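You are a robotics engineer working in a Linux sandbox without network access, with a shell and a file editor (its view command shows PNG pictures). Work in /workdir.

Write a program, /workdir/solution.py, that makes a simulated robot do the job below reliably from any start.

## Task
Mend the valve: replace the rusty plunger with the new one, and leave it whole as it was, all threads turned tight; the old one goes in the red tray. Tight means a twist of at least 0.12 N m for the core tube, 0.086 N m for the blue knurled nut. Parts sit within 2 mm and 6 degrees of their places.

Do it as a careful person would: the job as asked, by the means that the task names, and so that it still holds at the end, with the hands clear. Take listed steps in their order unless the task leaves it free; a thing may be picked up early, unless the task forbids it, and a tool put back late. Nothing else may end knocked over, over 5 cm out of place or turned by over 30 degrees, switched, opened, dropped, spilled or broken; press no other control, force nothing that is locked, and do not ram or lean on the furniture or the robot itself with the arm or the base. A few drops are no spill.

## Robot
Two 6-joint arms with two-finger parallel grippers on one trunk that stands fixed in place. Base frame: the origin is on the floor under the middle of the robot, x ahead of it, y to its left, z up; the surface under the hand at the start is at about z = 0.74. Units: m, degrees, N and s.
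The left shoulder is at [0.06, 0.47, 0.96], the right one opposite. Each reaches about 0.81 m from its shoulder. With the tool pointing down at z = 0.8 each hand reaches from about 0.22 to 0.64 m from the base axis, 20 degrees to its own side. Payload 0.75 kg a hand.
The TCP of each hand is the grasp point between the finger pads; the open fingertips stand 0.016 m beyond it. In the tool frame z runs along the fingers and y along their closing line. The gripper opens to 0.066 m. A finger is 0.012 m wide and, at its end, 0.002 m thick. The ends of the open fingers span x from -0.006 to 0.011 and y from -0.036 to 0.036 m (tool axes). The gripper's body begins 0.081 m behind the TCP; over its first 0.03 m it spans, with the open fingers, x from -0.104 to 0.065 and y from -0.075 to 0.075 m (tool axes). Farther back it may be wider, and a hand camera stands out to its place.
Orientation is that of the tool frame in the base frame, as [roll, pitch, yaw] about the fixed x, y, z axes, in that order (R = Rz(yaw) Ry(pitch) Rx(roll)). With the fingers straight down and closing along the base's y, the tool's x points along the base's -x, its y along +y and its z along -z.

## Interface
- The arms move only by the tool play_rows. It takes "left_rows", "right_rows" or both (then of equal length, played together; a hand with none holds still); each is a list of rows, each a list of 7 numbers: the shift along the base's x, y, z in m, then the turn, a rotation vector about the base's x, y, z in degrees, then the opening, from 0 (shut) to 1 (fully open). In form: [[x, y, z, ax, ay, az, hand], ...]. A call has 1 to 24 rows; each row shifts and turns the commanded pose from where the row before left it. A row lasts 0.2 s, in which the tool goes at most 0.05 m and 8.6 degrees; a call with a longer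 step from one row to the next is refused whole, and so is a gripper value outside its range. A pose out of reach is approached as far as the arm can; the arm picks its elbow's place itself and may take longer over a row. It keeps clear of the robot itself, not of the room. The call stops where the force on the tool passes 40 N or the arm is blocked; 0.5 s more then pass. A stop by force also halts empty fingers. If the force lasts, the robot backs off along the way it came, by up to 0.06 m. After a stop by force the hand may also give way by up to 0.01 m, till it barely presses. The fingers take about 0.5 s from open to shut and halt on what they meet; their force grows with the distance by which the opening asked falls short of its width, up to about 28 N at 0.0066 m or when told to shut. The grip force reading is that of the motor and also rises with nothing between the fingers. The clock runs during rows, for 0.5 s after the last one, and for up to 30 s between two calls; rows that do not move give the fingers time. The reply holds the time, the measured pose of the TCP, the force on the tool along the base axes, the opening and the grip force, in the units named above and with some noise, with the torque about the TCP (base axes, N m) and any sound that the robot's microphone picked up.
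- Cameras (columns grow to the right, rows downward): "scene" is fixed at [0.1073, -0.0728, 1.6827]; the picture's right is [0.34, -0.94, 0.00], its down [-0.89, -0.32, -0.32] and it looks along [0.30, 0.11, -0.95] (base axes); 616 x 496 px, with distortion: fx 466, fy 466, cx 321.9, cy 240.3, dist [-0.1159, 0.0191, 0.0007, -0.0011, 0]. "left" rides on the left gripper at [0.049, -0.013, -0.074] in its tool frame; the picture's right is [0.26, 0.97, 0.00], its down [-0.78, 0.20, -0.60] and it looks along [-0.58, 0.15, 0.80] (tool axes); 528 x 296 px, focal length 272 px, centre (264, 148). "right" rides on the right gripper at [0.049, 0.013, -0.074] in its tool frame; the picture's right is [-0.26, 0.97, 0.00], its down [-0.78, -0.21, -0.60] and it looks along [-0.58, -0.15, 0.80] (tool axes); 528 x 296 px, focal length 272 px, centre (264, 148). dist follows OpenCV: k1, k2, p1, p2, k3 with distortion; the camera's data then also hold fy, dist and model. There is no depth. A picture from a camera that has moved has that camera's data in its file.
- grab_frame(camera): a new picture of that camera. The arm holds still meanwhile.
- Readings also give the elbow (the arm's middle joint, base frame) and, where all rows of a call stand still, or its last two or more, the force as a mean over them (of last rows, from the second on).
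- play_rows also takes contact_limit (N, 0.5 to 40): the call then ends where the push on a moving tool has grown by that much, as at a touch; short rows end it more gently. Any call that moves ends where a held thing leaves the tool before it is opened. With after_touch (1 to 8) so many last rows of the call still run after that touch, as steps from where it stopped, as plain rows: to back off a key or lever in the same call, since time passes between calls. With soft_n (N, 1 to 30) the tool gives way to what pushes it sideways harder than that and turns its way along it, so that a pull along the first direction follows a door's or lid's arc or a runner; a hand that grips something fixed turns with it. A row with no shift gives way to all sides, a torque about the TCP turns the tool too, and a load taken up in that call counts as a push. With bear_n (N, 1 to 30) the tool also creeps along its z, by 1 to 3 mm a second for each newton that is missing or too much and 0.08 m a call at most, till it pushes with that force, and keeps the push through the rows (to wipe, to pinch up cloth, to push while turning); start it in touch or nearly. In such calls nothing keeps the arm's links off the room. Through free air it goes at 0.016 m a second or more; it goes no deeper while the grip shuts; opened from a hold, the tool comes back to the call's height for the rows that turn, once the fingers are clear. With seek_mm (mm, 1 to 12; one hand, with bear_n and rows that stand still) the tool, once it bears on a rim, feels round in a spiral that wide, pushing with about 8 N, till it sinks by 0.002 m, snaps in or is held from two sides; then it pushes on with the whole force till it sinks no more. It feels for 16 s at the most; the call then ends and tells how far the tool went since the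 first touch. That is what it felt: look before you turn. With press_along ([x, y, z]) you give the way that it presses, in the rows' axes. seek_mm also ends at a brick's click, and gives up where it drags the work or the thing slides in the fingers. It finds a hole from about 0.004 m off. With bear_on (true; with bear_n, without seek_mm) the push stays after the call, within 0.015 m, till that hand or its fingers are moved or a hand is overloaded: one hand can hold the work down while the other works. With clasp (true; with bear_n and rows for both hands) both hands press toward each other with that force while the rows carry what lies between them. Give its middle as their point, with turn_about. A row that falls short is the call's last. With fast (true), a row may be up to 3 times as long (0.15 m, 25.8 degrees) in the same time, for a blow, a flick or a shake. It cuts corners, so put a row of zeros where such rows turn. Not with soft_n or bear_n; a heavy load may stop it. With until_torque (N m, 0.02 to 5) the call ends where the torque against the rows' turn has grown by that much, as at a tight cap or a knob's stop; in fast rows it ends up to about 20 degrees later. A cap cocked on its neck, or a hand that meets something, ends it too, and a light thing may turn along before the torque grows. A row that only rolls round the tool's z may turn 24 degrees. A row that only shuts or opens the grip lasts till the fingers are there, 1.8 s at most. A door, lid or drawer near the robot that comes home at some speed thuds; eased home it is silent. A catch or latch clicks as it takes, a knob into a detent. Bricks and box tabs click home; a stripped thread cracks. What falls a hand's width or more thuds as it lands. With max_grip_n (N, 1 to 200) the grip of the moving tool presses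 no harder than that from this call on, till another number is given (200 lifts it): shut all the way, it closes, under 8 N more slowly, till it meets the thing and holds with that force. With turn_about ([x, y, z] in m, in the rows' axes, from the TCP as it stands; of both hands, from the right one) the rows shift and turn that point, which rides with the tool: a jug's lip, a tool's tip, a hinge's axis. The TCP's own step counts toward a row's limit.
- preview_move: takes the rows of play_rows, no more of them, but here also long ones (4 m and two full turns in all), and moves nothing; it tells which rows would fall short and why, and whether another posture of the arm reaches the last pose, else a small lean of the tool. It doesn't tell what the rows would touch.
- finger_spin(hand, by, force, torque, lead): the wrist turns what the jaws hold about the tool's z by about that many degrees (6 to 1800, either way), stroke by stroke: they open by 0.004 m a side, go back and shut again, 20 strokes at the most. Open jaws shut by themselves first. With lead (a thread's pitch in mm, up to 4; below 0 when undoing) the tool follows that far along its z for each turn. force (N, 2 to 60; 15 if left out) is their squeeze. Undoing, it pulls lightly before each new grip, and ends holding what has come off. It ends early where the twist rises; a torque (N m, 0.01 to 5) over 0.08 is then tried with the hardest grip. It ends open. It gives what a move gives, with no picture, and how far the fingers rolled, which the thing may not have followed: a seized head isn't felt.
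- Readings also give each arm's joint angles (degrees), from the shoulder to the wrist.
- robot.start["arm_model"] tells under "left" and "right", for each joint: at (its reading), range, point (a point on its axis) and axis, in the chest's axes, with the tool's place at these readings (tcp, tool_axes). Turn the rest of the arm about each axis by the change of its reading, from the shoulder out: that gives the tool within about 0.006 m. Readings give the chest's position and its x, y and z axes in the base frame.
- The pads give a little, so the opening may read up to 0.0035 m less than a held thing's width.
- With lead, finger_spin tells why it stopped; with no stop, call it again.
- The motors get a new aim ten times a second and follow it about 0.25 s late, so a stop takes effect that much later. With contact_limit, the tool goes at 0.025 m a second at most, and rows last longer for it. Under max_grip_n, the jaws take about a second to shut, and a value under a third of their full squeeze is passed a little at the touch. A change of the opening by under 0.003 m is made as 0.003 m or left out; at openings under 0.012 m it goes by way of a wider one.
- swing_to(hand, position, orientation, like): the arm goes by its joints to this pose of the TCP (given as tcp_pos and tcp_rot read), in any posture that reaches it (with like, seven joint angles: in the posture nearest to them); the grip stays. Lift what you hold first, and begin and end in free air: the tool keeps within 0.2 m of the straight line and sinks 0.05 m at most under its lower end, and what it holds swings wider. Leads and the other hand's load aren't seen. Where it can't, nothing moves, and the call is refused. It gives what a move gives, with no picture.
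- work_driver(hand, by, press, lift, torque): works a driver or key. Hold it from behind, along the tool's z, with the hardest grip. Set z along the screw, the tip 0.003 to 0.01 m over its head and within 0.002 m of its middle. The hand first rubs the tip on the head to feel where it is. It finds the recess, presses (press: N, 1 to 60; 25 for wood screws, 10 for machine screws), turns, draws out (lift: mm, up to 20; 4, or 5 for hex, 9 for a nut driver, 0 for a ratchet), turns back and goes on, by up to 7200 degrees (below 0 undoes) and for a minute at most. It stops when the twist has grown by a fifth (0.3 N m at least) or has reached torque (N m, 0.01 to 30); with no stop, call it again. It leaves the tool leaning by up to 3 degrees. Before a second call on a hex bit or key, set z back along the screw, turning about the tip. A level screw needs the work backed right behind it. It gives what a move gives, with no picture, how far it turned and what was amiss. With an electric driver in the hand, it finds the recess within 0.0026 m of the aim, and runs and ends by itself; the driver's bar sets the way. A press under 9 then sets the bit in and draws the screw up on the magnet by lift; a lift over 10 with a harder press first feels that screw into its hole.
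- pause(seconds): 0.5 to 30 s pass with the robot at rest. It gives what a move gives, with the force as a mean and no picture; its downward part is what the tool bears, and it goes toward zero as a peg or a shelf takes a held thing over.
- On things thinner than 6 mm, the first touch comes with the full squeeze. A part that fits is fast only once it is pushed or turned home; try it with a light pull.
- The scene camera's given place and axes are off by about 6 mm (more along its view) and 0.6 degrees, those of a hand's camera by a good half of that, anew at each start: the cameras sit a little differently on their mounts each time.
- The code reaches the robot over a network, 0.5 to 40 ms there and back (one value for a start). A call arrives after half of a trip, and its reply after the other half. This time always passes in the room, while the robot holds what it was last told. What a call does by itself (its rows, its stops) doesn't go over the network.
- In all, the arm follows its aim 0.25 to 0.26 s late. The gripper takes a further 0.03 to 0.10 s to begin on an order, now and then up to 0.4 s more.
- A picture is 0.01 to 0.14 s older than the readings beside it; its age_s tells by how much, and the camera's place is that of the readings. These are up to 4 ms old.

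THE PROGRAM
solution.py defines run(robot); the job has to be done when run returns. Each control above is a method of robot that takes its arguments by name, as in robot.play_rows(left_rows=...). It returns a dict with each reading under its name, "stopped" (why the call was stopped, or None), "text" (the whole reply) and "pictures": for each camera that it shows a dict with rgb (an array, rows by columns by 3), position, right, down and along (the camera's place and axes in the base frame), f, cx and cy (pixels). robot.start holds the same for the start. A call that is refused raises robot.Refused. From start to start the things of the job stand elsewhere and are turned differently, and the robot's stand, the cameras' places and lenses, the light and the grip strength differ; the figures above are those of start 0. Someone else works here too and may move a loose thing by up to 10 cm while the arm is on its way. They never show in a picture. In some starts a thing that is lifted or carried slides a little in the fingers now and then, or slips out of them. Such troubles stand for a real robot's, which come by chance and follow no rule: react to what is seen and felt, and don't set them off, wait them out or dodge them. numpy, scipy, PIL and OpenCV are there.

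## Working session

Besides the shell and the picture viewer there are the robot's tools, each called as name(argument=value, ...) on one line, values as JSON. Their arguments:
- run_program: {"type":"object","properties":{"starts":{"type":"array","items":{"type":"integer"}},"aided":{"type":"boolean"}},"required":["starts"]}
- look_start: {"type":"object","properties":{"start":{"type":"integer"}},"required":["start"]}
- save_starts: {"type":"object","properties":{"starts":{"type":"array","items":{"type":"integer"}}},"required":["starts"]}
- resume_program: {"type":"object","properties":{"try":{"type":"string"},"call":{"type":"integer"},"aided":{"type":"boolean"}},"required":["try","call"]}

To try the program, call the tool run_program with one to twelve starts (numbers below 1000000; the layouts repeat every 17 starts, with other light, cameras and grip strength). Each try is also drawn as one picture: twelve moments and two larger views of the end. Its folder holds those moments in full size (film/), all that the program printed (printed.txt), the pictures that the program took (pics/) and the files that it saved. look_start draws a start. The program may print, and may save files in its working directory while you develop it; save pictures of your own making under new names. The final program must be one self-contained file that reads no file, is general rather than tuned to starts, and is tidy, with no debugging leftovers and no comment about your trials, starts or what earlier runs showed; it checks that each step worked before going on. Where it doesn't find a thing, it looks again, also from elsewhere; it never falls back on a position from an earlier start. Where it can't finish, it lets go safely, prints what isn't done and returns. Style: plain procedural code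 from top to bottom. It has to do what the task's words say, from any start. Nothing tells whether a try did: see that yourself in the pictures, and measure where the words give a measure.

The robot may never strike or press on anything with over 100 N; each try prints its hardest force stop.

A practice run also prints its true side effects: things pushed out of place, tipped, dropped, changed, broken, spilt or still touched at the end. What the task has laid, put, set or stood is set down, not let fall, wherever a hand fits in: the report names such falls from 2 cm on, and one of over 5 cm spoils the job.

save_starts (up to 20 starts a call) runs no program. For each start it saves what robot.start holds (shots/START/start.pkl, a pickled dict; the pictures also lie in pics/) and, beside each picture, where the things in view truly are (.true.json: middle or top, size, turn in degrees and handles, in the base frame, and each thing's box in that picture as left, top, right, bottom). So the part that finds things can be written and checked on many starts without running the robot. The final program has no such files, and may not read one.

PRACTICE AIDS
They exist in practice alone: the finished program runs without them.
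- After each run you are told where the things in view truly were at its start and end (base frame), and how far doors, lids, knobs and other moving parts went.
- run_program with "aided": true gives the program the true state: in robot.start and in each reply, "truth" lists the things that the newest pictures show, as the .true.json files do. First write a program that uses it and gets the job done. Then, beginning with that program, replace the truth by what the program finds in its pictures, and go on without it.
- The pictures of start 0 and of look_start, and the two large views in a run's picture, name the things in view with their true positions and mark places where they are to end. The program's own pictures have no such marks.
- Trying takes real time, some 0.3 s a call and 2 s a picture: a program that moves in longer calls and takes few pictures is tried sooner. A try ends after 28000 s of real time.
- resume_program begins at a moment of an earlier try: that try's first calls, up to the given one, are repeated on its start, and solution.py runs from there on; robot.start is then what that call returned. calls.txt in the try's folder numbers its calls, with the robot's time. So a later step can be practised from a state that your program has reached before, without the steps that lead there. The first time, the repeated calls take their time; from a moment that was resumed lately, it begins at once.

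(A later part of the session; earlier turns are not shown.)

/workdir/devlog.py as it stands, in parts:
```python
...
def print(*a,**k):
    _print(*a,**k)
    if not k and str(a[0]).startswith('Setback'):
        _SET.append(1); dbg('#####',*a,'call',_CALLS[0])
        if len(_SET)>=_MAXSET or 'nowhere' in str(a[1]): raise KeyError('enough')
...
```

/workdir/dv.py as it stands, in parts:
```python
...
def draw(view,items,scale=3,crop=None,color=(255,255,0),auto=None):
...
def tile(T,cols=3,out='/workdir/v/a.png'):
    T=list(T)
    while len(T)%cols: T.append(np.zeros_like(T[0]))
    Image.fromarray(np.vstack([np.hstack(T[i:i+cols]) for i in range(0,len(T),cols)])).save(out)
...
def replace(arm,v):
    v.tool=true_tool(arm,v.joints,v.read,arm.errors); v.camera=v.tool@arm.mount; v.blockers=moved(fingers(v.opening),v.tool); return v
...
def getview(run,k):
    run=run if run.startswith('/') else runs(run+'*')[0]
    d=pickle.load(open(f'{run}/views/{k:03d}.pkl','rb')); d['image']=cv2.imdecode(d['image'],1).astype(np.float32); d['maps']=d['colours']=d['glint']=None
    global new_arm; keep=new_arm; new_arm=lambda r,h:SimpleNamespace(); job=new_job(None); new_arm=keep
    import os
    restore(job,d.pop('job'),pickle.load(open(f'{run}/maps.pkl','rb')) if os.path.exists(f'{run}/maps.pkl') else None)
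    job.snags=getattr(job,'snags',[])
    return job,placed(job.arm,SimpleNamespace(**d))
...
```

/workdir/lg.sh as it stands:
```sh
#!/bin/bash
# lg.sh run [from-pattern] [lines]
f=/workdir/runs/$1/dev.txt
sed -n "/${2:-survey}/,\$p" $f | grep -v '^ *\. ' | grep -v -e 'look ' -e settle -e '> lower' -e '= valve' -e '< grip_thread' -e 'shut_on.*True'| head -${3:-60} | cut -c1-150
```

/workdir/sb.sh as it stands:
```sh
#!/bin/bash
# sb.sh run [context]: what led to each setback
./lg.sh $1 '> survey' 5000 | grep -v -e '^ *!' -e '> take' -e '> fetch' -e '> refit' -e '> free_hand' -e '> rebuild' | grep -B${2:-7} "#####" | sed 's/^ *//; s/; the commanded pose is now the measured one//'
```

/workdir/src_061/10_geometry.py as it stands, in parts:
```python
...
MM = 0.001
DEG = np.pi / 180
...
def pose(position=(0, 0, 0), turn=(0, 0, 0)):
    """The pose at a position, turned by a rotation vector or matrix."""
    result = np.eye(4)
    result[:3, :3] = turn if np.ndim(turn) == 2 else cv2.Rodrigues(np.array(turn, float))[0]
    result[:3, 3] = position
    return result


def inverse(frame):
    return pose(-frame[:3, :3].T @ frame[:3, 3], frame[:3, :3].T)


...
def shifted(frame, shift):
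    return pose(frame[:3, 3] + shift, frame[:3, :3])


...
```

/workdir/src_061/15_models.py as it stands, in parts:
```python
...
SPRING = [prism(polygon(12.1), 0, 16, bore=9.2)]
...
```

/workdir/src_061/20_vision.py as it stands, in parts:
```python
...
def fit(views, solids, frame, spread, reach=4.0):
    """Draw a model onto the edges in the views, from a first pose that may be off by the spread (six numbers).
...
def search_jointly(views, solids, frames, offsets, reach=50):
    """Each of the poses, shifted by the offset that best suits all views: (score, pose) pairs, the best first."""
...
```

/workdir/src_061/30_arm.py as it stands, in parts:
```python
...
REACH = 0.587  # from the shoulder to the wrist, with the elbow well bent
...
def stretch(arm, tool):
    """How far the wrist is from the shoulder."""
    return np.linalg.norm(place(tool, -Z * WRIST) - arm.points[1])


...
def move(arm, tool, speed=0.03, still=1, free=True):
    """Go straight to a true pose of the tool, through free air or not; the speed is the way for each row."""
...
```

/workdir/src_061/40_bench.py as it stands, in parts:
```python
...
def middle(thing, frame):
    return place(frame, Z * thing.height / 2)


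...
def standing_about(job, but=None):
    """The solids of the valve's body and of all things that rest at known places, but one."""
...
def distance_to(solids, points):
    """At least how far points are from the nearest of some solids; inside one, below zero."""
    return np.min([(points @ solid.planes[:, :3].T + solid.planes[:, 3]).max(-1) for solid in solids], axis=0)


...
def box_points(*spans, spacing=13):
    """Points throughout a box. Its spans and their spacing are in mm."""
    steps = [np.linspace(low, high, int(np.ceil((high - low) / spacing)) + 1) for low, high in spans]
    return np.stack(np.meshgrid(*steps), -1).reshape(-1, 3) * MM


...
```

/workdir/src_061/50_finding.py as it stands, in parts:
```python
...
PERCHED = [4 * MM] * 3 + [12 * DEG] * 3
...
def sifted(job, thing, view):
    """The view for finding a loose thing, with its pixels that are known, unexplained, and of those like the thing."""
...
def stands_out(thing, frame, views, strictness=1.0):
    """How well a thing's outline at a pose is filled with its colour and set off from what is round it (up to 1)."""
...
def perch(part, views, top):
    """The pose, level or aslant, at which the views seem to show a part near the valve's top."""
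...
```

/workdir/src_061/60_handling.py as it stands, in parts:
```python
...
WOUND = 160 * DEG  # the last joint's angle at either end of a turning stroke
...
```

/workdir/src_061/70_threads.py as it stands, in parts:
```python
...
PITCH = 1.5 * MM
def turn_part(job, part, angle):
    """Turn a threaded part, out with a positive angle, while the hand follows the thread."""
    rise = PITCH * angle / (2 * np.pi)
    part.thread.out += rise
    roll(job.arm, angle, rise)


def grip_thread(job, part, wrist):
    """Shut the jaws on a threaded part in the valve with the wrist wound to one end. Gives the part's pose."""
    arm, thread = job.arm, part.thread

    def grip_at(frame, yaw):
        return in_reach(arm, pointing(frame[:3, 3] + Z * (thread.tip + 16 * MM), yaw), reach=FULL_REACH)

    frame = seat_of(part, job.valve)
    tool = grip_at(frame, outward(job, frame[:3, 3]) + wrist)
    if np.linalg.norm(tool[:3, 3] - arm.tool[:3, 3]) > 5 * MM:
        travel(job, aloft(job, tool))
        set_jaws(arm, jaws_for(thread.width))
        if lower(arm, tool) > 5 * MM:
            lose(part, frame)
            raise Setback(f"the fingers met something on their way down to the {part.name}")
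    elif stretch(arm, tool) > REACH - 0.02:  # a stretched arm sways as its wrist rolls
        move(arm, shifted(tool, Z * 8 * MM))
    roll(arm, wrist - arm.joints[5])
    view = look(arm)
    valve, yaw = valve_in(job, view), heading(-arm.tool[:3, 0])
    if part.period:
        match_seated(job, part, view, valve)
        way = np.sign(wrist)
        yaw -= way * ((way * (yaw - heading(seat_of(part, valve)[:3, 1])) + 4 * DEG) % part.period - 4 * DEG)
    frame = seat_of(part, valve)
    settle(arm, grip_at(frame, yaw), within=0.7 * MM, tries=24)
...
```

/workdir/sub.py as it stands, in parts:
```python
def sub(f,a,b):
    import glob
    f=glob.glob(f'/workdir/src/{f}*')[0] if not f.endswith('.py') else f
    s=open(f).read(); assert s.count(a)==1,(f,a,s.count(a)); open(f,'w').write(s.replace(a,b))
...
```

```bash
cd /workdir && cat sub.py && python - <<'EOF'
from sub import *
sub('70','''    elif stretch(arm, tool) > REACH - 0.02:  # a stretched arm sways as its wrist rolls
        move(arm, shifted(tool, Z * 8 * MM))
''','''    elif stretch(arm, tool) > REACH - 0.02:  # a stretched arm sways as its wrist rolls, so the fingers get clear first
        move(arm, shifted(arm.tool, Z * 13 * MM), speed=5 * MM)
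''')
sub('70','''    arm, thread = job.arm, part.thread
    for _ in range(int(thread.length / PITCH * 2) + 4):
        frame = grip_thread(job, part, -WOUND)
        hold = inverse(arm.tool) @ frame
        turn_part(job, part, WOUND - arm.joints[5])
''','''    arm, thread = job.arm, part.thread
    for stroke in range(int(thread.length / PITCH * 2) + 4):
        frame = grip_thread(job, part, -WOUND)
        hold = inverse(arm.tool) @ frame
        if stroke or thread.out < thread.length:  # one that has dropped back may lie loose, and jam if it is turned
            turn_part(job, part, WOUND - arm.joints[5])
''')
EOF
./sb.sh 061_start163 30 | tail -60 | cut -c1-200
```

```text
def sub(f,a,b):
    import glob
    f=glob.glob(f'/workdir/src/{f}*')[0] if not f.endswith('.py') else f
    s=open(f).read(); assert s.count(a)==1,(f,a,s.count(a)); open(f,'w').write(s.replace(a,b))
def cut(f,a,b,new):
    import glob
    f=glob.glob(f'/workdir/src/{f}*')[0]; s=open(f).read(); i=s.index(a); j=s.index(b,i) if b else len(s); open(f,'w').write(s[:i]+new+s[j:])
< lower 0.0004223
= match fit 0.73 m0.00 n303 <[424.3 148.1 796.5] z[  1   0 100] y89>
> grip_thread core tube -2.793 call 280
= match fit 0.72 m0.00 n303 <[424.3 148.2 797.9] z[  1   0 100] y148>
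> grip_thread core tube -2.793 call 289
= match fit 0.72 m0.00 n304 <[424.2 148.4 799.3] z[  1   0 100] y-152>
= comes_off  -> False
> grip_thread core tube -2.793 call 299
= match fit 0.74 m0.00 n304 <[424.2 148.2 800.5] z[  1   0 100] y-152>
= comes_off  -> True
> draw_up <[423.6 149.1 826.5] z[   1    1 -100] y-61> 0.045 call 313
> park  call 324
= hold core tube True <[ 0.1 -0.5 25.1] z[   0    0 -100] y150> chg [-0.2 -0.5  0.2 -0.1  0.   0. ]
= is_clear <[304.  213.5 740.7] z[  0   0 100] y-15> -> True
> put_down <[304.  213.5 740.7] z[  0   0 100] y-15> call 329
< lower 0.006765
= convincing fit 0.59 m0.55 n175 <[306.6 213.8 739.8] z[  0   1 100] y-16> 0.26 -> True
> in_valve spring 0.4 call 346
= match fit 0.58 m0.00 n40 <[423.9 148.  820.3] z[  0   0 100] y89>
= match fit 0.68 m0.00 n40 <[424.5 148.8 819.5] z[  0   0 100] y88>
< in_valve True
= best_hold spring 0 -> (0.06519, <[ 3.6  0.  20.5] z[   0    0 -100] y45>)
> grasp spring <[ 3.6  0.  20.5] z[   0    0 -100] y45> call 356
< lower -0.0003721
< grasp <[ 2.7 -0.3 19.6] z[   0    0 -100] y45>
> draw_up <[426.1 146.9 840.6] z[   0    0 -100] y133> 0.012 call 368
> park  call 374
##### Setback: induced drop of spring in park/is_clear call 378
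--
= convincing fit 0.59 m0.53 n174 <[307.  213.6 738.7] z[  0   0 100] y-16> 0.26 -> True
< lower -0.0008588
< grasp <[-0.2 -0.3 43.1] z[   0    0 -100] y150>
> park  call 449
= hold core tube True <[ 0.3 -0.4 41.6] z[   0   -1 -100] y150> chg [ 0.5 -0.4 -1.4 -0.3 -0.3 -0. ]
= is_clear <[304.  213.5 740.7] z[  0   0 100] y-15> -> True
> put_down <[304.  213.5 740.7] z[  0   0 100] y-15> call 453
< lower 0.006664
= convincing fit 0.58 m0.53 n175 <[306.3 211.7 739.7] z[  0   0 100] y-16> 0.26 -> True
> examine core tube call 470
= leads core tube -> fit 0.56 m0.49 n421 <[306.4 211.7 739.9] z[  0   0 100] y-14> | fit 0.21 m0.10 n15 <[513.7 116.4 762.4] z[-96  14 -24] 
= convincing fit 0.56 m0.49 n421 <[306.4 211.7 739.9] z[  0   0 100] y-14> 0.39 -> True
< examine True
> examine spring call 483
= leads spring -> 
< examine False
< under_tube False
> recognise spring call 509
= leads spring -> 
< recognise False
> recognise spring call 523
= leads spring -> 
< recognise False
> recognise spring call 535
= leads spring -> 
< recognise False
> recognise spring call 548
= leads spring -> fit 0.29 m0.02 n72 <[ 444.2 -263.8  746.5] z[-15 -99   0] y81>
< recognise False
< hunt False
##### Setback: the spring is nowhere to be seen call 548
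```

```bash
cd /workdir && ./lg.sh 061_start179 '> discard' 50; cat dv.py | head -60
```

```text
> discard  call 472
  = best_hold rusty plunger -> (13.92, <[26.1  0.  31.4] z[-77   0 -64] y90>)
  = best_hold rusty plunger -> (8.445, <[24.3  0.  33.2] z[-71   0 -71] y79>)
  = best_hold rusty plunger -> (31.74, <[26.1  0.  31.4] z[-77   0 -64] y90>)
  > take rusty plunger <[24.3  0.  33.2] z[-71   0 -71] y79> call 472
    > grasp rusty plunger <[24.3  0.  33.2] z[-71   0 -71] y79> call 472
      < lower -0.0002893
    < grasp <[24.   0.4 33.3] z[-71   0 -71] y79>
    > draw_up <[404.6  -3.7 820.9] z[ 68 -20 -71] y164> 0.02 call 488
  = hold rusty plunger True <[22.8  0.  32.6] z[-70   0 -72] y79> chg [-1.2  0.  -0.7  0.  -0.7 -0. ]
  = convincing fit 0.50 m0.38 n96 <[ 492.8 -133.8  737.5] z[  0  -1 100] y121> 0.26 -> True
  > put_down <[ 481.4 -115.   742.2] z[  0   0 100] y75> call 501
  ! put_down induced drop of rusty plunger in discard/put_down
! discard induced drop of rusty plunger in discard/put_down
##### Setback: induced drop of rusty plunger in discard/put_down call 506
> free_hand  call 506
> discard  call 510
  > hunt rusty plunger call 510
    > recognise rusty plunger call 524
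      = leads rusty plunger -> fit 0.68 m0.36 n199 <[ 485.2 -115.7  742.1] z[  0   0 100] y7>
      > examine rusty plunger call 524
        = leads rusty plunger -> fit 0.71 m0.43 n224 <[ 484.9 -115.4  742.5] z[  0   0 100] y7> | fit 0.25 m-0.19 n53 <[ 743.9 -347.8  738.2] z[  0   
        = convincing fit 0.71 m0.43 n224 <[ 484.9 -115.4  742.5] z[  0   0 100] y7> 0.39 -> True
      < examine True
    < recognise True
  < hunt True
  = best_hold rusty plunger -> (21.76, <[26.1  0.  31.4] z[-77   0 -64] y90>)
  = best_hold rusty plunger -> (15.94, <[26.1  0.  31.4] z[-77   0 -64] y90>)
  = best_hold rusty plunger -> (37.05, <[26.1  0.  31.4] z[-77   0 -64] y90>)
> rebuild  call 535
  > refit new plunger call 535
    > fetch new plunger 0 call 535
      = best_hold new plunger 0 -> (0.8747, <[ 6.5  0.  40.1] z[-10   0 -99] y120>)
      > take new plunger <[ 6.5  0.  40.1] z[-10   0 -99] y120> call 535
        > grasp new plunger <[ 6.5  0.  40.1] z[-10   0 -99] y120> call 535
          = convincing fit 0.53 m0.23 n95 <[345.6  47.  737.8] z[  0   0 100] y-8> 0.26 -> True
          = convincing fit 0.52 m0.24 n113 <[345.7  46.9 737.9] z[ -1   0 100] y-10> 0.26 -> True
          < lower 0.0001816
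        < grasp <[ 6.4  0.3 40.1] z[-11   0 -99] y120>
    > insert  call 554
      = hold new plunger True <[ 5.6  0.2 39. ] z[-10   0 -99] y120> chg [-0.8  0.2 -1.1  0.1 -0.6 -0. ]
      = hold new plunger True <[ 5.7  0.1 38.7] z[ -10    0 -100] y120> chg [ 0.1 -0.  -0.4  0.  -0.2 -0. ]
      < lower 0.0005969
    > in_valve new plunger 0.4 call 586
      = match fit 0.63 m0.00 n43 <[411.9  -4.4 780.3] z[  0   0 100] y-0>
    < in_valve True
  > refit spring call 591
    > fetch spring 0 call 591
      = best_hold spring 0 -> (1.377, <[ 4.5  0.  20.7] z[-10   0 -99] y120>)
      > take spring <[ 4.5  0.  20.7] z[-10   0 -99] y120> call 591
import glob, pickle, sys, numpy as np, cv2
from PIL import Image
exec(compile(''.join(open(f).read() for f in sorted(glob.glob('/workdir/src/[0-8]*.py'))),'lib','exec'))
np.set_printoptions(suppress=True,precision=2,linewidth=200)
def draw(view,items,scale=3,crop=None,color=(255,255,0),auto=None):
    v=cv2.resize(np.clip(view.image,0,255).astype(np.uint8),None,fx=scale,fy=scale,interpolation=cv2.INTER_CUBIC); allp=[]
    for solids,frame in items:
        _,px,_=visible_edges(view,solids,frame,3); allp.append(px)
        for p in px: cv2.circle(v,(int((p[0]+.5)*scale),int((p[1]+.5)*scale)),1 if scale>2.5 else 0,color,-1)
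    if auto:
        c=np.concatenate(allp); c=(c.min(0)+c.max(0))/2 if len(c) else np.array([264,148]); 
        v=np.pad(v,((auto[1],auto[1]),(auto[0],auto[0]),(0,0))); x=int(c[0]*scale+auto[0]/2); y=int(c[1]*scale+auto[1]/2); v=v[y:y+auto[1],x:x+auto[0]]
    if crop: v=v[int(crop[1]*scale):int(crop[3]*scale),int(crop[0]*scale):int(crop[2]*scale)]
    return np.ascontiguousarray(v[::-1,::-1])
def tile(T,cols=3,out='/workdir/v/a.png'):
    T=list(T)
    while len(T)%cols: T.append(np.zeros_like(T[0]))
    Image.fromarray(np.vstack([np.hstack(T[i:i+cols]) for i in range(0,len(T),cols)])).save(out)
def tune(make,params,cases,steps=(1,0.5,0.25,0.12),refit=None,keys=None):
    """coordinate search on shape params; cases: list of [view,frame]"""
    def score(p):
        S=make(**p); t=0;n=0
        for view,frame in cases:
            _,px,nn=visible_edges(view,S,frame)
            if len(px)<2: continue
            o,s=edge_peaks(view,px,nn,3); t+=((s*np.exp(-0.5*(o/1.0)**2)).max(1)-0.35).sum(); n+=len(px)
        return t
    p=dict(params); best=score(p)
    for st in steps:
        for k in (keys or p):
            for sg in (1,-1):
                while True:
                    q=dict(p); q[k]+=sg*st; s=score(q)
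                    if s>best: best,p=s,q
                    else: break
        if refit: refit(make(**p)); best=score(p)
    return {k:round(v,2) for k,v in p.items()}
def lv(run,k):
    d=pickle.load(open(f'/workdir/runs/{run}/views/{k:03d}.pkl','rb')); d['image']=d['image'].astype(np.float32); return SimpleNamespace(**d)
U6=np.array([1e3]*3+[57.3]*3)
def runs(pat): return sorted(glob.glob(f'/workdir/runs/{pat}'))
def load(run):
    d,k=pickle.load(open(f'{run}/a.pkl','rb')); arm=SimpleNamespace(**d); V=[]
    for f in sorted(glob.glob(f'{run}/views/*.pkl')):
        x=pickle.load(open(f,'rb')); x['image']=x['image'].astype(np.float32); x['maps']=None; V.append(SimpleNamespace(**x))
    return arm,V,k
def replace(arm,v):
    v.tool=true_tool(arm,v.joints,v.read,arm.errors); v.camera=v.tool@arm.mount; v.blockers=moved(fingers(v.opening),v.tool); return v
exec(compile(''.join(open('/workdir/devlog.py').read().split('def restore')[1].split('_look=look')[0].join(['def restore',''])),'dl','exec'))
def getview(run,k):
    run=run if run.startswith('/') else runs(run+'*')[0]
    d=pickle.load(open(f'{run}/views/{k:03d}.pkl','rb')); d['image']=cv2.imdecode(d['image'],1).astype(np.float32); d['maps']=d['colours']=d['glint']=None
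    global new_arm; keep=new_arm; new_arm=lambda r,h:SimpleNamespace(); job=new_job(None); new_arm=keep
    import os
    restore(job,d.pop('job'),pickle.load(open(f'{run}/maps.pkl','rb')) if os.path.exists(f'{run}/maps.pkl') else None)
    job.snags=getattr(job,'snags',[])
    return job,placed(job.arm,SimpleNamespace(**d))
def allviews(run):
    run=run if run.startswith('/') else runs(run+'*')[0]
    for k in range(len(glob.glob(f'{run}/views/*.pkl'))): yield (k,*getview(run,k))
```

```bash
cd /workdir && grep -n -A14 '> on_valve' runs/061_start163/dev.txt | grep -v '^[0-9]*- *\. ' | cut -c1-170; grep -n perch runs/061_start163/dev.txt; cat t87.py; cat t86.py
```

```text
582:    > on_valve spring call 418
585-      look 55 call 422
588-      look 56 call 425
591-      look 57 call 428
592-      = perch spring -> fit 0.42 m0.20 n87 <[428.7 149.6 802.5] z[-86  15  49] y169>
593-      = convincing fit 0.42 m0.20 n87 <[428.7 149.6 802.5] z[-86  15  49] y169> 0.45 -> False
594-    < on_valve False
595-    > under_tube  call 428
596-      > shift core tube call 428
592:      = perch spring -> fit 0.42 m0.20 n87 <[428.7 149.6 802.5] z[-86  15  49] y169>
from dv import *
import sys
T=[]
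for k in map(int,sys.argv[2:]):
    job,v=getview(sys.argv[1],k); fr=seat_of(job.tube,job.valve); t=v.truth.get('core tube'); print(k,v.stack[-2:],t and (t['centre'],t.get('tilt'),t.get('turn')), v.truth.get('plunger spring',{}).get('centre'))
    w=SimpleNamespace(**vars(v)); im=draw(v,[(TUBE[2:3],fr)],2.6,auto=(400,420),color=(0,0,0)); cv2.putText(im,str(k),(3,14),0,.5,(255,255,0),1); T.append(im)
tile(T,4)
from dv import *
# posture() from every extreme posture to ordinary poses, and move()'s own path between them
import time
job,v=getview('060_start153',66); arm=job.arm; rng=np.random.default_rng(0); bad=n=flip=0
def rnd():
    while True:
        p=np.array([rng.uniform(.24,.55),rng.uniform(-.1,.4),rng.uniform(.78,.95)]); t=pointing(p,rng.uniform(-3.14,3.14),rng.uniform(-55,55)*DEG*(rng.random()<.8))
        arm.joints=np.radians([40,40,70,0,70,0.]); j,m=posture(arm,t)
        if m<1e-4 and stretch(arm,t)<REACH and j[4]>22*DEG and abs(j[3])<120*DEG and abs(j[5])<165*DEG: return t,j
def drive(a,aims,*x,**k): drive.aims=aims
import dv; dv.drive=drive; dv.learn_aim=lambda a:None
for i in range(1500):
    (a,ja),(b,jb)=rnd(),rnd(); arm.joints=ja-arm.errors; arm.aim=arm.joints+SAG; arm.tool=a
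    j,m=posture(arm,b); n+=1
    if m>1e-4 or abs(j-jb).max()>.02: bad+=1; print('posture',ja/DEG,jb/DEG,j/DEG,m)
    move(arm,b); e=drive.aims[-1]-SAG+arm.errors; A=np.array(drive.aims)
    if abs(e-jb).max()>.05: flip+=1; print('move',(ja/DEG).round(),(jb/DEG).round(),(e/DEG).round())
print(n,bad,flip)
```

```bash
cd /workdir && cat > t88.py <<'EOF'
from dv import *
import sys
T=[];V=[]
for k in (55,56,57):
    job,v=getview('061_start163',k); part=job.spring; part.perched=True; V.append(sifted(job,part,v))
print({n:(t.get('centre'),t.get('tilt')) for n,t in v.truth.items() if 'spring' in n or 'plunger' in n}, job.valve[:3,3])
top=job.valve[:3,3]+Z*69*MM
f=perch(part,V,top); print(f.score,f.merit,middle(part,f.pose),f.pose[:3,2])
for v in V:
    T.append(draw(v,[(SPRING,f.pose)],5,auto=(420,420),color=(0,255,255)))
for v in V:
    w=SimpleNamespace(**vars(v)); w.image=v.image*0.5+100*np.dstack([v.alike,v.known,v.known*0]); T.append(draw(w,[(SPRING,f.pose)],5,auto=(420,420),color=(0,255,255)))
tile(T,3)
EOF
python t88.py
```

```text
{'new plunger': ([0.277, 0.113, 0.763], 0), 'plunger holder': ([0.395, -0.035, 0.75], 0), 'plunger spring': ([0.432, 0.167, 0.81], 0), 'rusty plunger': ([0.425, 0.155, 0.805], 0)} [0.42 0.15 0.74]
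0.41543511321139515 0.20055488223998388 [0.42 0.15 0.81] [-0.86  0.15  0.49]
```

View /workdir/v/a.png

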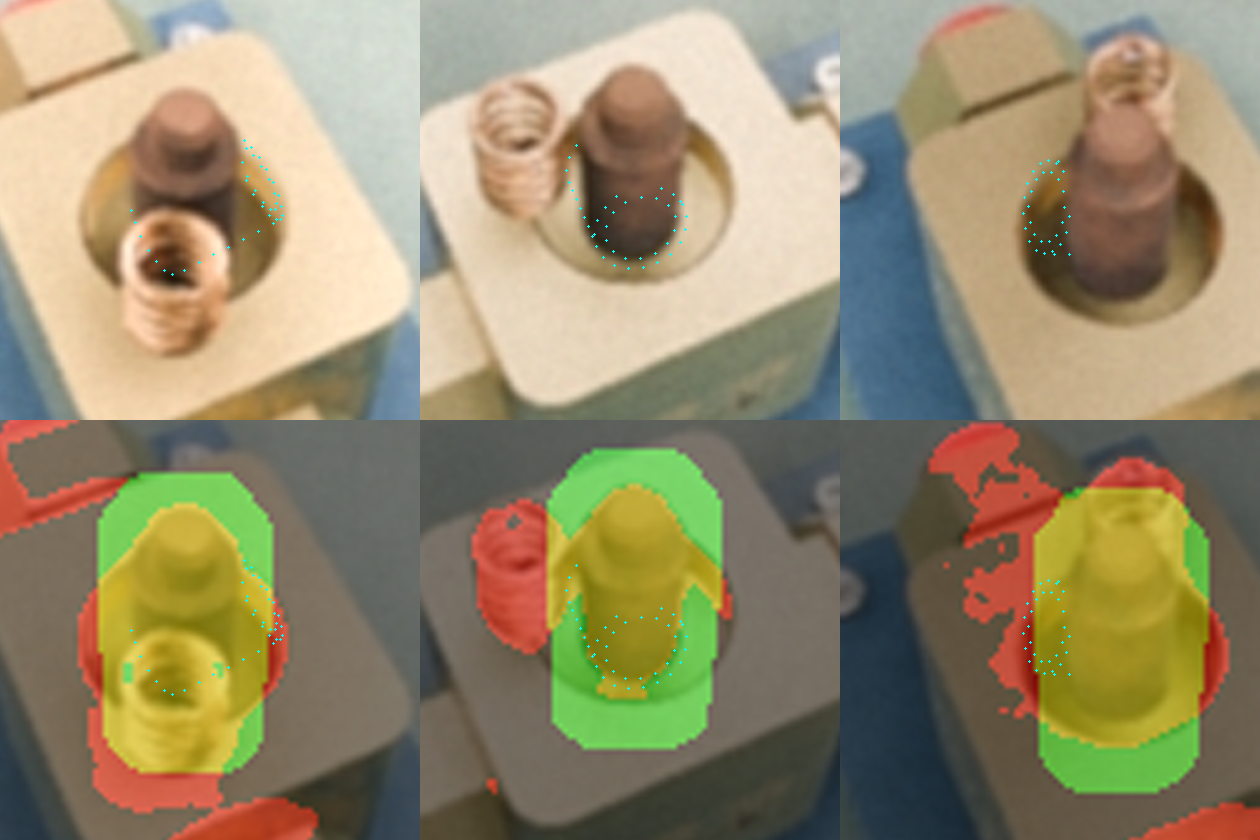

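```bash
cd /workdir && cat src/20_vision.py | sed -n 60,196p; grep -l "> on_valve" runs/0[4-6]*/dev.txt | while read f; do echo $f $(grep -h '= perch' $f | sed 's/ *= perch//' | cut -c1-90 | tr '\n' ';'); done
```

```text
    left, middle, right = slope[:, :-2], slope[:, 1:-1], slope[:, 2:]
    fine = 0.25 * (left - right) / np.minimum(left - 2 * middle + right, -1e-6)
    strength = np.where((middle > left) & (middle >= right), middle ** 2 / (middle ** 2 + EDGE_STEP ** 2), 0)
    return offsets[2:-3] + 0.25 + np.clip(fine, -0.5, 0.5), strength


def pixel_rates(view, points, normals, origin):
    """How each point's pixel moves along its normal with a step of the model about its origin."""
    local = place(inverse(view.camera), points)
    rate = np.c_[normals, -(normals * local[:, :2]).sum(1) / local[:, 2]] * view.focal / local[:, 2:]
    rate = rate @ view.camera[:3, :3].T
    return np.c_[rate, np.cross(points - origin, rate)]


def fit(views, solids, frame, spread, reach=4.0):
    """Draw a model onto the edges in the views, from a first pose that may be off by the spread (six numbers).

    Gives the pose, the share of the edges that were found, and the information matrix of the pose.
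    """
    first, prior = frame, np.diag(1 / np.square(spread))
    for width in np.geomspace(reach, 0.7, 7):
        information, pull, found = np.zeros((6, 6)), np.zeros(6), [np.zeros(0)]
        for view in views:
            points, pixels, normals = visible_edges(view, solids, frame)
            if len(points) < 4:
                continue
            offsets, strength = edge_peaks(view, pixels, normals, 2.5 * width)
            weights = strength * np.exp(-0.5 * (offsets / width) ** 2)
            total = weights.sum(1)
            trust = total / (total + 0.25) / (1 + width ** 2)
            rates = pixel_rates(view, place(frame, points), normals, frame[:3, 3])
            information += (rates.T * trust) @ rates
            pull += rates.T @ (trust * (weights * offsets).sum(1) / np.maximum(total, 1e-9))
            found.append(weights.max(1))
        frame = nudged(frame, 1.3 * np.linalg.solve(information + prior, pull - prior @ step_between(first, frame)))
    found = np.concatenate(found)
    return SimpleNamespace(pose=frame, score=found.sum() / max(len(found), 40), information=information,
                           count=len(found))


def edge_maps(view):
    """For eight directions, how strongly the picture has an edge across that direction near each pixel."""
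    if view.maps is None:
        smooth = cv2.GaussianBlur(view.image, (0, 0), 0.8)
        across, down = (cv2.Sobel(smooth, -1, *order) / 4 for order in ((1, 0), (0, 1)))
        slopes = [np.linalg.norm(across * np.cos(a) + down * np.sin(a), axis=2) for a in np.arange(8) * np.pi / 8]
        maps = [np.maximum(slopes[k] - 1.5 * slopes[(k + 4) % 8], 0) for k in range(8)]
        view.maps = np.array([cv2.GaussianBlur(m ** 2 / (m ** 2 + EDGE_STEP ** 2), (0, 0), 1.2) for m in maps],
                             np.float32)
    return view.maps


def shift_scores(view, solids, frame, reach):
    """Slide a model's edges over the picture by up to some pixels each way: the score of each shift.

    A thing that mirrors shows false edges, and the table in its sides; there its top is laid over the view's glint too.
    """
    _, pixels, normals = visible_edges(view, solids, frame)
    maps = np.pad(edge_maps(view), ((0, 0), (reach, reach), (reach, reach)))
    bins = np.round(np.arctan2(normals[:, 1], normals[:, 0]) / (np.pi / 8)).astype(int) % 8
    size = 2 * reach + 1
    total = np.zeros((size, size))
    for k, (column, row) in zip(bins, np.round(pixels).astype(int)):
        total += maps[k, row:row + size, column:column + size] / max(len(pixels), 20)
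    if view.glint is not None:
        corners = place(frame, np.concatenate([solid.corners for solid in solids]))
        top = silhouette(view, [SimpleNamespace(corners=corners[corners[:, 2] > corners[:, 2].max() - 8 * MM])])
        glint = np.pad(view.glint.astype(np.float32), reach, constant_values=0.3)
        total += 0.8 * cv2.matchTemplate(glint, top.astype(np.float32), cv2.TM_CCORR) / (top.sum() + 1)
    return total


def search(view, solids, frames, reach, slide_level=False):
    """Each of the poses, slid across the view to where it suits best: (score, pose) pairs, the best first."""
    results = []
    for frame in frames:
        scores = shift_scores(view, solids, frame, reach)
        shift = np.array(np.unravel_index(scores.argmax(), scores.shape))[::-1] - reach
        middle = place(frame, solids[0].corners.mean(0))
        pixel, eye = project(view, middle) + shift, view.camera[:3, 3]
        if slide_level:
            there = on_plane(view, pixel, middle[2])
        else:
            there = eye + sight_lines(view, pixel) * np.linalg.norm(middle - eye)
        results.append((scores.max(), shifted(frame, there - middle)))
    return sorted(results, key=lambda result: -result[0])


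def search_jointly(views, solids, frames, offsets, reach=50):
    """Each of the poses, shifted by the offset that best suits all views: (score, pose) pairs, the best first."""
    results = []
    for frame in frames:
        middle = place(frame, solids[0].corners.mean(0))
        scores = sum(sample(shift_scores(view, solids, frame, reach),
                            project(view, middle + offsets[None]) - project(view, middle) + reach) for view in views)
        results.append((scores.max(), shifted(frame, offsets[scores.argmax()])))
    return sorted(results, key=lambda result: -result[0])


def match(view, solids, frames, reach, spread, slide_level=True):
    """Search from several poses and fit the most promising: the best fit."""
    guesses = [frame for _, frame in search(view, solids, frames, reach, slide_level)[:3]]
    rough = max((fit([view], solids, guess, spread, 5) for guess in guesses), key=lambda found: found.score)
    return fit([view], solids, rough.pose, np.array(spread) / 2, 2.5)


def colours(view):
    """For each pixel, as logarithms: red and blue against green, lightness, and lightness against the surroundings."""
    if view.colours is None:
        red, green, blue = np.moveaxis(np.log(cv2.GaussianBlur(view.image, (0, 0), 1.0) + 8), 2, 0)
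        around = np.log(cv2.medianBlur(view.image[..., 1].astype(np.uint8), 31) + np.float32(8))
        view.colours = np.dstack([red - green, blue - green, green, green - around])
    return view.colours


def filled_red(image):
    """The picture's redness with narrow gaps filled, which leaves a spring's outline without its many turns."""
    disc = cv2.getStructuringElement(cv2.MORPH_ELLIPSE, (9, 9))
    return np.dstack([cv2.morphologyEx(image[..., 0] - image[..., 1], cv2.MORPH_CLOSE, disc)] * 3)


def silhouette(view, solids, grow=0):
    """The pixels that placed solids cover, grown by some pixels."""
    mask = np.zeros(view.image.shape[:2], np.uint8)
    for solid in solids:
        if (place(inverse(view.camera), solid.corners)[:, 2] > 2 * MM).all():
            outline = np.clip(project(view, solid.corners), -5000, 5000).round().astype(np.int32)
            cv2.fillConvexPoly(mask, cv2.convexHull(outline), 1)
    return cv2.dilate(mask, np.ones((2 * grow + 1, 2 * grow + 1))) > 0


def patches(mask, gap):
    """The areas and middles of a mask's patches, rid of specks and joined over gaps, the largest first."""
    mask = cv2.morphologyEx(mask.astype(np.uint8), cv2.MORPH_OPEN, np.ones((3, 3)))
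    mask = cv2.morphologyEx(mask, cv2.MORPH_CLOSE, np.ones((gap, gap)))
    _, _, stats, middles = cv2.connectedComponentsWithStats(mask)
    return sorted(zip(stats[1:, cv2.CC_STAT_AREA], middles[1:]), key=lambda patch: -patch[0])
runs/049_start86/dev.txt spring -> fit 0.46 m0.41 n78 <[373. 158.9 805.7] z[ 58 -64 -52] y135>;
runs/049_start87/dev.txt core tube -> fit 0.30 m0.30 n410 <[369.7 183.7 780.4] z[15 25 96] y56>; core tube -> fit 0.29 m0.29 n419 <[377.2 210. 788.4] z[-26 -4 96] y175>;
runs/049_start89/dev.txt new plunger -> fit 0.69 m0.63 n229 <[433.8 213. 800.1] z[-46 -82 35] y-123>; spring -> fit 0.44 m0.13 n133 <[420.5 235. 817.8] z[ 2 -95 30] y-87>;
runs/049_start95/dev.txt spring -> fit 0.45 m0.41 n77 <[415.8 154.1 808.6] z[ 47 -79 -39] y108>; spring -> fit 0.50 m0.30 n75 <[429.5 154. 802.8] z[-91 -14 39] y-178>; spring -> fit 0.53 m0.32 n76 <[415.8 154. 807.7] z[ 46 -80 -38] y117>; spring -> fit 0.53 m0.31 n71 <[416.9 154.2 808.4] z[ 35 -83 -42] y118>; spring -> fit 0.48 m0.30 n77 <[429.4 153.4 802.8] z[-90 -9 42] y173>; spring -> fit 0.52 m0.33 n84 <[424.6 143.1 801.1] z[-58 70 40] y132>; spring -> fit 0.52 m0.35 n72 <[426.4 146.1 798.9] z[-69 45 56] y150>; spring -> fit 0.57 m0.34 n70 <[416.8 153.7 808.2] z[ 38 -80 -46] y119>; spring -> fit 0.56 m0.34 n76 <[429.6 153.8 803.3] z[-91 -13 39] y-172>;
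runs/051_start102/dev.txt new plunger -> fit 0.44 m0.14 n231 <[422.1 93.7 784.4] z[ -6 -22 97] y-111>;
runs/051_start103/dev.txt rusty plunger -> fit 0.75 m0.72 n229 <[375.8 145.3 798.8] z[41 82 40] y70>;
runs/051_start94/dev.txt spring -> fit 0.64 m0.59 n111 <[397.1 11.3 807.4] z[ 86 -52 3] y-50>;
runs/053_start128/dev.txt rusty plunger -> fit 0.67 m0.64 n226 <[404.5 3.2 798.7] z[ 65 -69 31] y-27>;
runs/054_start132/dev.txt new plunger -> fit 0.68 m0.62 n224 <[370.9 155.8 801.5] z[ 80 -50 33] y-15>;
runs/054_start135/dev.txt rusty plunger -> fit 0.56 m0.53 n232 <[370. 155.6 809.1] z[-9 99 -5] y-105>;
runs/060_start148/dev.txt spring -> fit 0.36 m0.18 n98 <[436.5 252.4 816.6] z[100 1 3] y42>;
runs/060_start153/dev.txt
runs/061_start163/dev.txt spring -> fit 0.42 m0.20 n87 <[428.7 149.6 802.5] z[-86 15 49] y169>;
```

```bash
cd /workdir && cat > t89.py <<'EOF'
from dv import *
import sys,re,time
cases=[]
for f in sorted(glob.glob('runs/0[4-6]*/dev.txt')):
    s=open(f).read()
    for m in list(re.finditer(r'> on_valve ([a-z ]+) call.*?= perch',s,re.S))[:2]:
        ks=[int(k) for k in re.findall(r'look (\d+)',m.group(0))]
        if 0<len(ks)<=3: cases.append((f.split('/')[1],m.group(1),ks))
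def perch2(job,part,views,top):
    offsets=box_points((-26, 26), (-26, 26), (-4, 22), spacing=1.5)
    offsets=offsets[distance_to(standing_about(job,part),top+offsets)>2*MM]
    fits=[]
    for tilt in (0, 20, 43, 68, 90, 112):
        turns=[pose(turn=Z * yaw * DEG) @ pose(turn=Y * tilt * DEG) for yaw in range(0,360,15 if tilt else 360)]
        guesses=search_jointly(views, part.solids, [shifted(turn, top - middle(part, turn)) for turn in turns],offsets)
        fits+=[fit(views, part.solids, guess, PERCHED) for _, guess in guesses[:3]]
    for found in fits:
        found.merit = found.score * stands_out(part, found.pose, views)
    return sorted(fits, key=lambda found: -(found.merit + found.score))
for run,name,ks in cases:
    V=[]
    try:
        for k in ks:
            job,v=getview(run,k); part=next(t for t in job.things if t.name==name); part.perched=True
            for t in job.things:
                if not hasattr(t,'perched'): t.perched=False
            V.append(sifted(job,part,v))
    except Exception as e: print(run,'err',e); continue
    tn={'spring':'plunger spring','nut':'blue knurled nut','coil':'black coil'}.get(name,name)
    t=v.truth.get(tn); 
    top = job.valve[:3, 3] + Z * (121 if job.coil.seated else 69) * MM
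    t0=time.time(); a=perch(part,V,top); t1=time.time(); B=perch2(job,part,V,top); t2=time.time()
    vt=v.truth.get('rusty plunger')
    print(run,name,ks,'truth',t and (t['centre'],t.get('tilt')),'valve',job.valve[:3,3]*1e3,'%.1f %.1f'%(t1-t0,t2-t1))
    for l,f in [('old',a),('new',B[0]),('2nd',B[1])]: print('    ',l,'%.2f %.2f'%(f.score,f.merit),f.count,middle(part,f.pose)*1e3,f.pose[:3,2])
EOF
python t89.py
```

```text
049_start86 spring [48, 49, 50] truth ([0.567, 0.136, 0.746], 90) valve [380.12 153.74 739.06] 1.5 1.6
     old 0.44 0.14 67 [378.11 154.66 802.06] [ 0.66 -0.42 -0.62]
     new 0.36 0.05 136 [371.79 175.89 821.49] [-0.04 -0.95 -0.3 ]
     2nd 0.35 0.05 137 [372.17 175.78 821.78] [-0.17 -0.93 -0.32]
049_start87 core tube [57, 58, 59] truth ([0.516, 0.44, 0.754], 104) valve [378.51 199.87 739.43] 2.6 3.0
     old 0.30 0.29 409 [374.68 192.14 812.25] [0.15 0.25 0.96]
     new 0.28 0.28 435 [367.2  208.91 821.14] [-0.31  0.01  0.95]
     2nd 0.28 0.27 424 [371.15 195.32 813.7 ] [ 0.01 -0.6   0.8 ]
049_start87 core tube [125, 126, 127] truth ([0.516, 0.44, 0.754], 104) valve [378.51 199.87 739.43] 2.7 3.0
     old 0.30 0.29 397 [374.48 190.66 808.72] [0.15 0.25 0.96]
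     new 0.30 0.30 432 [372.8  190.64 816.15] [0.05 0.07 1.  ]
     2nd 0.28 0.27 421 [371.22 195.02 812.69] [ 0.   -0.62  0.79]
049_start89 new plunger [68, 69, 70] truth ([0.42, 0.196, 0.808], 70) valve [428.17 203.76 739.71] 1.9 2.0
     old 0.68 0.63 229 [423.57 194.71 807.85] [-0.46 -0.82  0.35]
     new 0.68 0.63 229 [423.57 194.71 807.85] [-0.46 -0.82  0.35]
     2nd 0.54 0.48 227 [423.27 194.09 805.54] [-0.48 -0.86  0.15]
049_start89 spring [142, 143, 144] truth ([0.421, 0.238, 0.794], 10) valve [428.17 203.76 739.71] 1.3 1.5
     old 0.46 0.14 133 [420.76 227.33 820.05] [ 0.01 -0.95  0.31]
     new 0.46 0.14 133 [420.76 227.33 820.05] [ 0.01 -0.95  0.31]
     2nd 0.48 0.05 131 [425.9  190.7  822.74] [ 0.84 -0.27  0.47]
049_start95 spring [50, 51, 52] truth None valve [423.13 149.15 740.45] 1.4 1.6
     old 0.46 0.19 81 [421.16 151.56 806.57] [-0.87  0.05  0.48]
     new 0.40 0.31 123 [412.13 155.89 820.01] [0.12 0.81 0.57]
     2nd 0.32 0.18 127 [408.06 165.77 806.7 ] [ 0.28 -0.41  0.87]
049_start95 spring [74, 75, 76] truth None valve [423.13 149.15 740.45] 1.4 1.6
     old 0.52 0.32 75 [422.26 152.86 806.12] [-0.92 -0.13  0.37]
     new 0.42 0.25 89 [422.55 157.42 808.84] [-0.59  0.25  0.76]
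     2nd 0.41 0.24 98 [408.68 149.05 802.71] [ 0.96 -0.09  0.26]
051_start102 new plunger [70, 71, 72] truth ([0.479, 0.407, 0.007], 90) valve [421.94  91.58 740.02] 1.9 2.3
     old 0.44 0.14 231 [420.85  88.85 806.16] [-0.06 -0.22  0.97]
     new 0.38 0.25 227 [432.67  75.46 805.46] [-0.71  0.2   0.67]
     2nd 0.39 0.23 211 [434.24  86.93 810.17] [ 0.25 -0.86 -0.45]
051_start103 rusty plunger [62, 63, 64] truth ([0.379, 0.165, 0.808], 66) valve [380.77 153.28 739.77] 2.1 2.2
     old 0.75 0.72 229 [384.88 163.61 807.82] [0.41 0.82 0.4 ]
     new 0.75 0.72 229 [384.88 163.61 807.82] [0.41 0.82 0.4 ]
     2nd 0.60 0.55 211 [382.02 157.74 804.66] [-0.41 -0.82 -0.41]
051_start94 spring [52, 53, 54] truth ([0.413, 0.019, 0.81], 0) valve [411.89  -5.53 738.97] 1.5 1.7
     old 0.64 0.59 111 [403.93   7.12 807.69] [ 0.86 -0.52  0.03]
     new 0.64 0.59 111 [403.93   7.12 807.69] [ 0.86 -0.52  0.03]
     2nd 0.66 0.55 129 [397.61  11.82 804.67] [ 0.31 -0.37  0.88]
053_start128 rusty plunger [51, 52, 53] truth ([0.432, -0.002, 0.808], 71) valve [412.27  -4.98 738.3 ] 2.1 2.4
     old 0.67 0.64 226 [419.06 -12.21 805.64] [ 0.65 -0.69  0.31]
     new 0.67 0.64 226 [419.06 -12.21 805.64] [ 0.65 -0.69  0.31]
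     2nd 0.58 0.54 215 [418.73 -12.31 806.73] [ 0.7  -0.7   0.15]
054_start132 new plunger [61, 62, 63] truth ([0.384, 0.15, 0.808], 69) valve [379.78 149.63 740.78] 1.8 2.0
     old 0.68 0.62 224 [388.8 144.7 808.9] [ 0.8  -0.5   0.33]
     new 0.68 0.62 224 [388.8 144.7 808.9] [ 0.8  -0.5   0.33]
     2nd 0.63 0.58 223 [388.99 144.74 808.5 ] [ 0.83 -0.49  0.27]
054_start135 rusty plunger [63, 64, 65] truth ([0.367, 0.18, 0.809], 89) valve [368.73 160.31 738.55] 2.0 2.2
     old 0.56 0.53 232 [368.08 177.79 807.91] [-0.09  0.99 -0.05]
     new 0.56 0.53 232 [368.08 177.79 807.91] [-0.09  0.99 -0.05]
     2nd 0.52 0.49 222 [367.86 177.7  808.47] [-0.05  0.99 -0.14]
060_start148 spring [60, 61, 62] truth None valve [429.46 253.22 741.62] 1.6 1.7
     old 0.36 0.18 98 [444.45 252.41 816.92] [1.   0.01 0.03]
     new 0.36 0.18 98 [444.45 252.41 816.92] [1.   0.01 0.03]
     2nd 0.31 0.16 144 [415.91 255.49 832.47] [ 0.86 -0.43 -0.29]
061_start163 spring [55, 56, 57] truth ([0.432, 0.167, 0.81], 0) valve [424.   148.49 740.66] 1.5 1.7
     old 0.42 0.20 87 [421.81 150.74 806.43] [-0.86  0.15  0.49]
     new 0.49 0.38 115 [429.19 160.13 811.43] [0.32 0.22 0.92]
     2nd 0.46 0.35 116 [427.17 158.39 817.82] [-0.46  0.77  0.44]
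```

```bash
cd /workdir && python - <<'EOF'
s=open('t89.py').read()
s=s.replace("fits+=[fit(views, part.solids, guess, PERCHED) for _, guess in guesses[:3]]","fits+=[fit(views, part.solids, guess, PERCHED if tilt else [4*MM]*3+[0.3*DEG]*3) for _, guess in guesses[:3]]")
s=s.replace("('2nd',B[1])]","('2nd',B[1]),('up',next(b for b in B if b.pose[2,2]>.999))]")
s=s.replace("for run,name,ks in cases:","for run,name,ks in [c for c in cases if c[1]=='spring']:")
open('t89.py','w').write(s)
EOF
python t89.py
```

```text
049_start86 spring [48, 49, 50] truth ([0.567, 0.136, 0.746], 90) valve [380.12 153.74 739.06] 1.4 1.5
     old 0.44 0.14 67 [378.11 154.66 802.06] [ 0.66 -0.42 -0.62]
     new 0.36 0.05 136 [371.79 175.89 821.49] [-0.04 -0.95 -0.3 ]
     2nd 0.35 0.05 137 [372.17 175.78 821.78] [-0.17 -0.93 -0.32]
     up 0.21 0.00 123 [354.86 126.87 805.72] [-0. -0.  1.]
049_start89 spring [142, 143, 144] truth ([0.421, 0.238, 0.794], 10) valve [428.17 203.76 739.71] 1.4 1.5
     old 0.46 0.14 133 [420.76 227.33 820.05] [ 0.01 -0.95  0.31]
     new 0.46 0.14 133 [420.76 227.33 820.05] [ 0.01 -0.95  0.31]
     2nd 0.48 0.05 131 [425.9  190.7  822.74] [ 0.84 -0.27  0.47]
     up 0.23 0.01 120 [402.54 177.72 803.54] [0. 0. 1.]
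049_start95 spring [50, 51, 52] truth None valve [423.13 149.15 740.45] 1.5 1.7
     old 0.46 0.19 81 [421.16 151.56 806.57] [-0.87  0.05  0.48]
     new 0.40 0.31 123 [412.13 155.89 820.01] [0.12 0.81 0.57]
     2nd 0.32 0.18 127 [408.06 165.77 806.7 ] [ 0.28 -0.41  0.87]
     up 0.17 0.03 123 [397.09 121.46 805.46] [-0. -0.  1.]
049_start95 spring [74, 75, 76] truth None valve [423.13 149.15 740.45] 1.6 1.8
     old 0.52 0.32 75 [422.26 152.86 806.12] [-0.92 -0.13  0.37]
     new 0.42 0.25 89 [422.55 157.42 808.84] [-0.59  0.25  0.76]
     2nd 0.41 0.24 98 [408.68 149.05 802.71] [ 0.96 -0.09  0.26]
     up 0.16 0.03 123 [398.13 121.37 804.  ] [0. 0. 1.]
051_start94 spring [52, 53, 54] truth ([0.413, 0.019, 0.81], 0) valve [411.89  -5.53 738.97] 1.6 1.7
     old 0.64 0.59 111 [403.93   7.12 807.69] [ 0.86 -0.52  0.03]
     new 0.64 0.59 111 [403.93   7.12 807.69] [ 0.86 -0.52  0.03]
     2nd 0.66 0.55 129 [397.61  11.82 804.67] [ 0.31 -0.37  0.88]
     up 0.15 0.01 124 [385.53 -30.31 805.36] [0. 0. 1.]
060_start148 spring [60, 61, 62] truth None valve [429.46 253.22 741.62] 1.5 1.6
     old 0.36 0.18 98 [444.45 252.41 816.92] [1.   0.01 0.03]
     new 0.36 0.18 98 [444.45 252.41 816.92] [1.   0.01 0.03]
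     2nd 0.31 0.16 144 [415.91 255.49 832.47] [ 0.86 -0.43 -0.29]
     up 0.17 0.03 127 [401.75 226.86 808.07] [0. 0. 1.]
061_start163 spring [55, 56, 57] truth ([0.432, 0.167, 0.81], 0) valve [424.   148.49 740.66] 1.5 1.7
     old 0.42 0.20 87 [421.81 150.74 806.43] [-0.86  0.15  0.49]
     new 0.49 0.38 115 [429.19 160.13 811.43] [0.32 0.22 0.92]
     2nd 0.46 0.35 116 [427.17 158.39 817.82] [-0.46  0.77  0.44]
     up 0.19 0.00 125 [397.82 121.78 807.61] [ 0. -0.  1.]
```

```bash
cd /workdir && cat >> t89.py <<'EOF'
    if run in('061_start163','051_start94'):
        globals().setdefault('T',[]).extend([draw(v,[(SPRING,b.pose)],5,auto=(260,300),color=(0,255,255)) for b in B[:2] for v in V])
        print(v.truth.get('plunger spring'))
tile(T,6)
EOF
python t89.py | tail -12
```

```text
{'name': 'plunger spring', 'centre': [0.413, 0.019, 0.81], 'size': [0.013, 0.013, 0.017], 'yaw': -91.0, 'tilt': 0, 'foot_top_z': [0.802, 0.819]}
060_start148 spring [60, 61, 62] truth None valve [429.46 253.22 741.62] 1.3 1.5
     old 0.36 0.18 98 [444.45 252.41 816.92] [1.   0.01 0.03]
     new 0.36 0.18 98 [444.45 252.41 816.92] [1.   0.01 0.03]
     2nd 0.31 0.16 144 [415.91 255.49 832.47] [ 0.86 -0.43 -0.29]
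     up 0.17 0.03 127 [401.75 226.86 808.07] [0. 0. 1.]
061_start163 spring [55, 56, 57] truth ([0.432, 0.167, 0.81], 0) valve [424.   148.49 740.66] 1.3 1.4
     old 0.42 0.20 87 [421.81 150.74 806.43] [-0.86  0.15  0.49]
     new 0.49 0.38 115 [429.19 160.13 811.43] [0.32 0.22 0.92]
     2nd 0.46 0.35 116 [427.17 158.39 817.82] [-0.46  0.77  0.44]
     up 0.19 0.00 125 [397.82 121.78 807.61] [ 0. -0.  1.]
{'name': 'plunger spring', 'centre': [0.432, 0.167, 0.81], 'size': [0.013, 0.013, 0.017], 'yaw': -99.0, 'tilt': 0, 'foot_top_z': [0.802, 0.819]}
```

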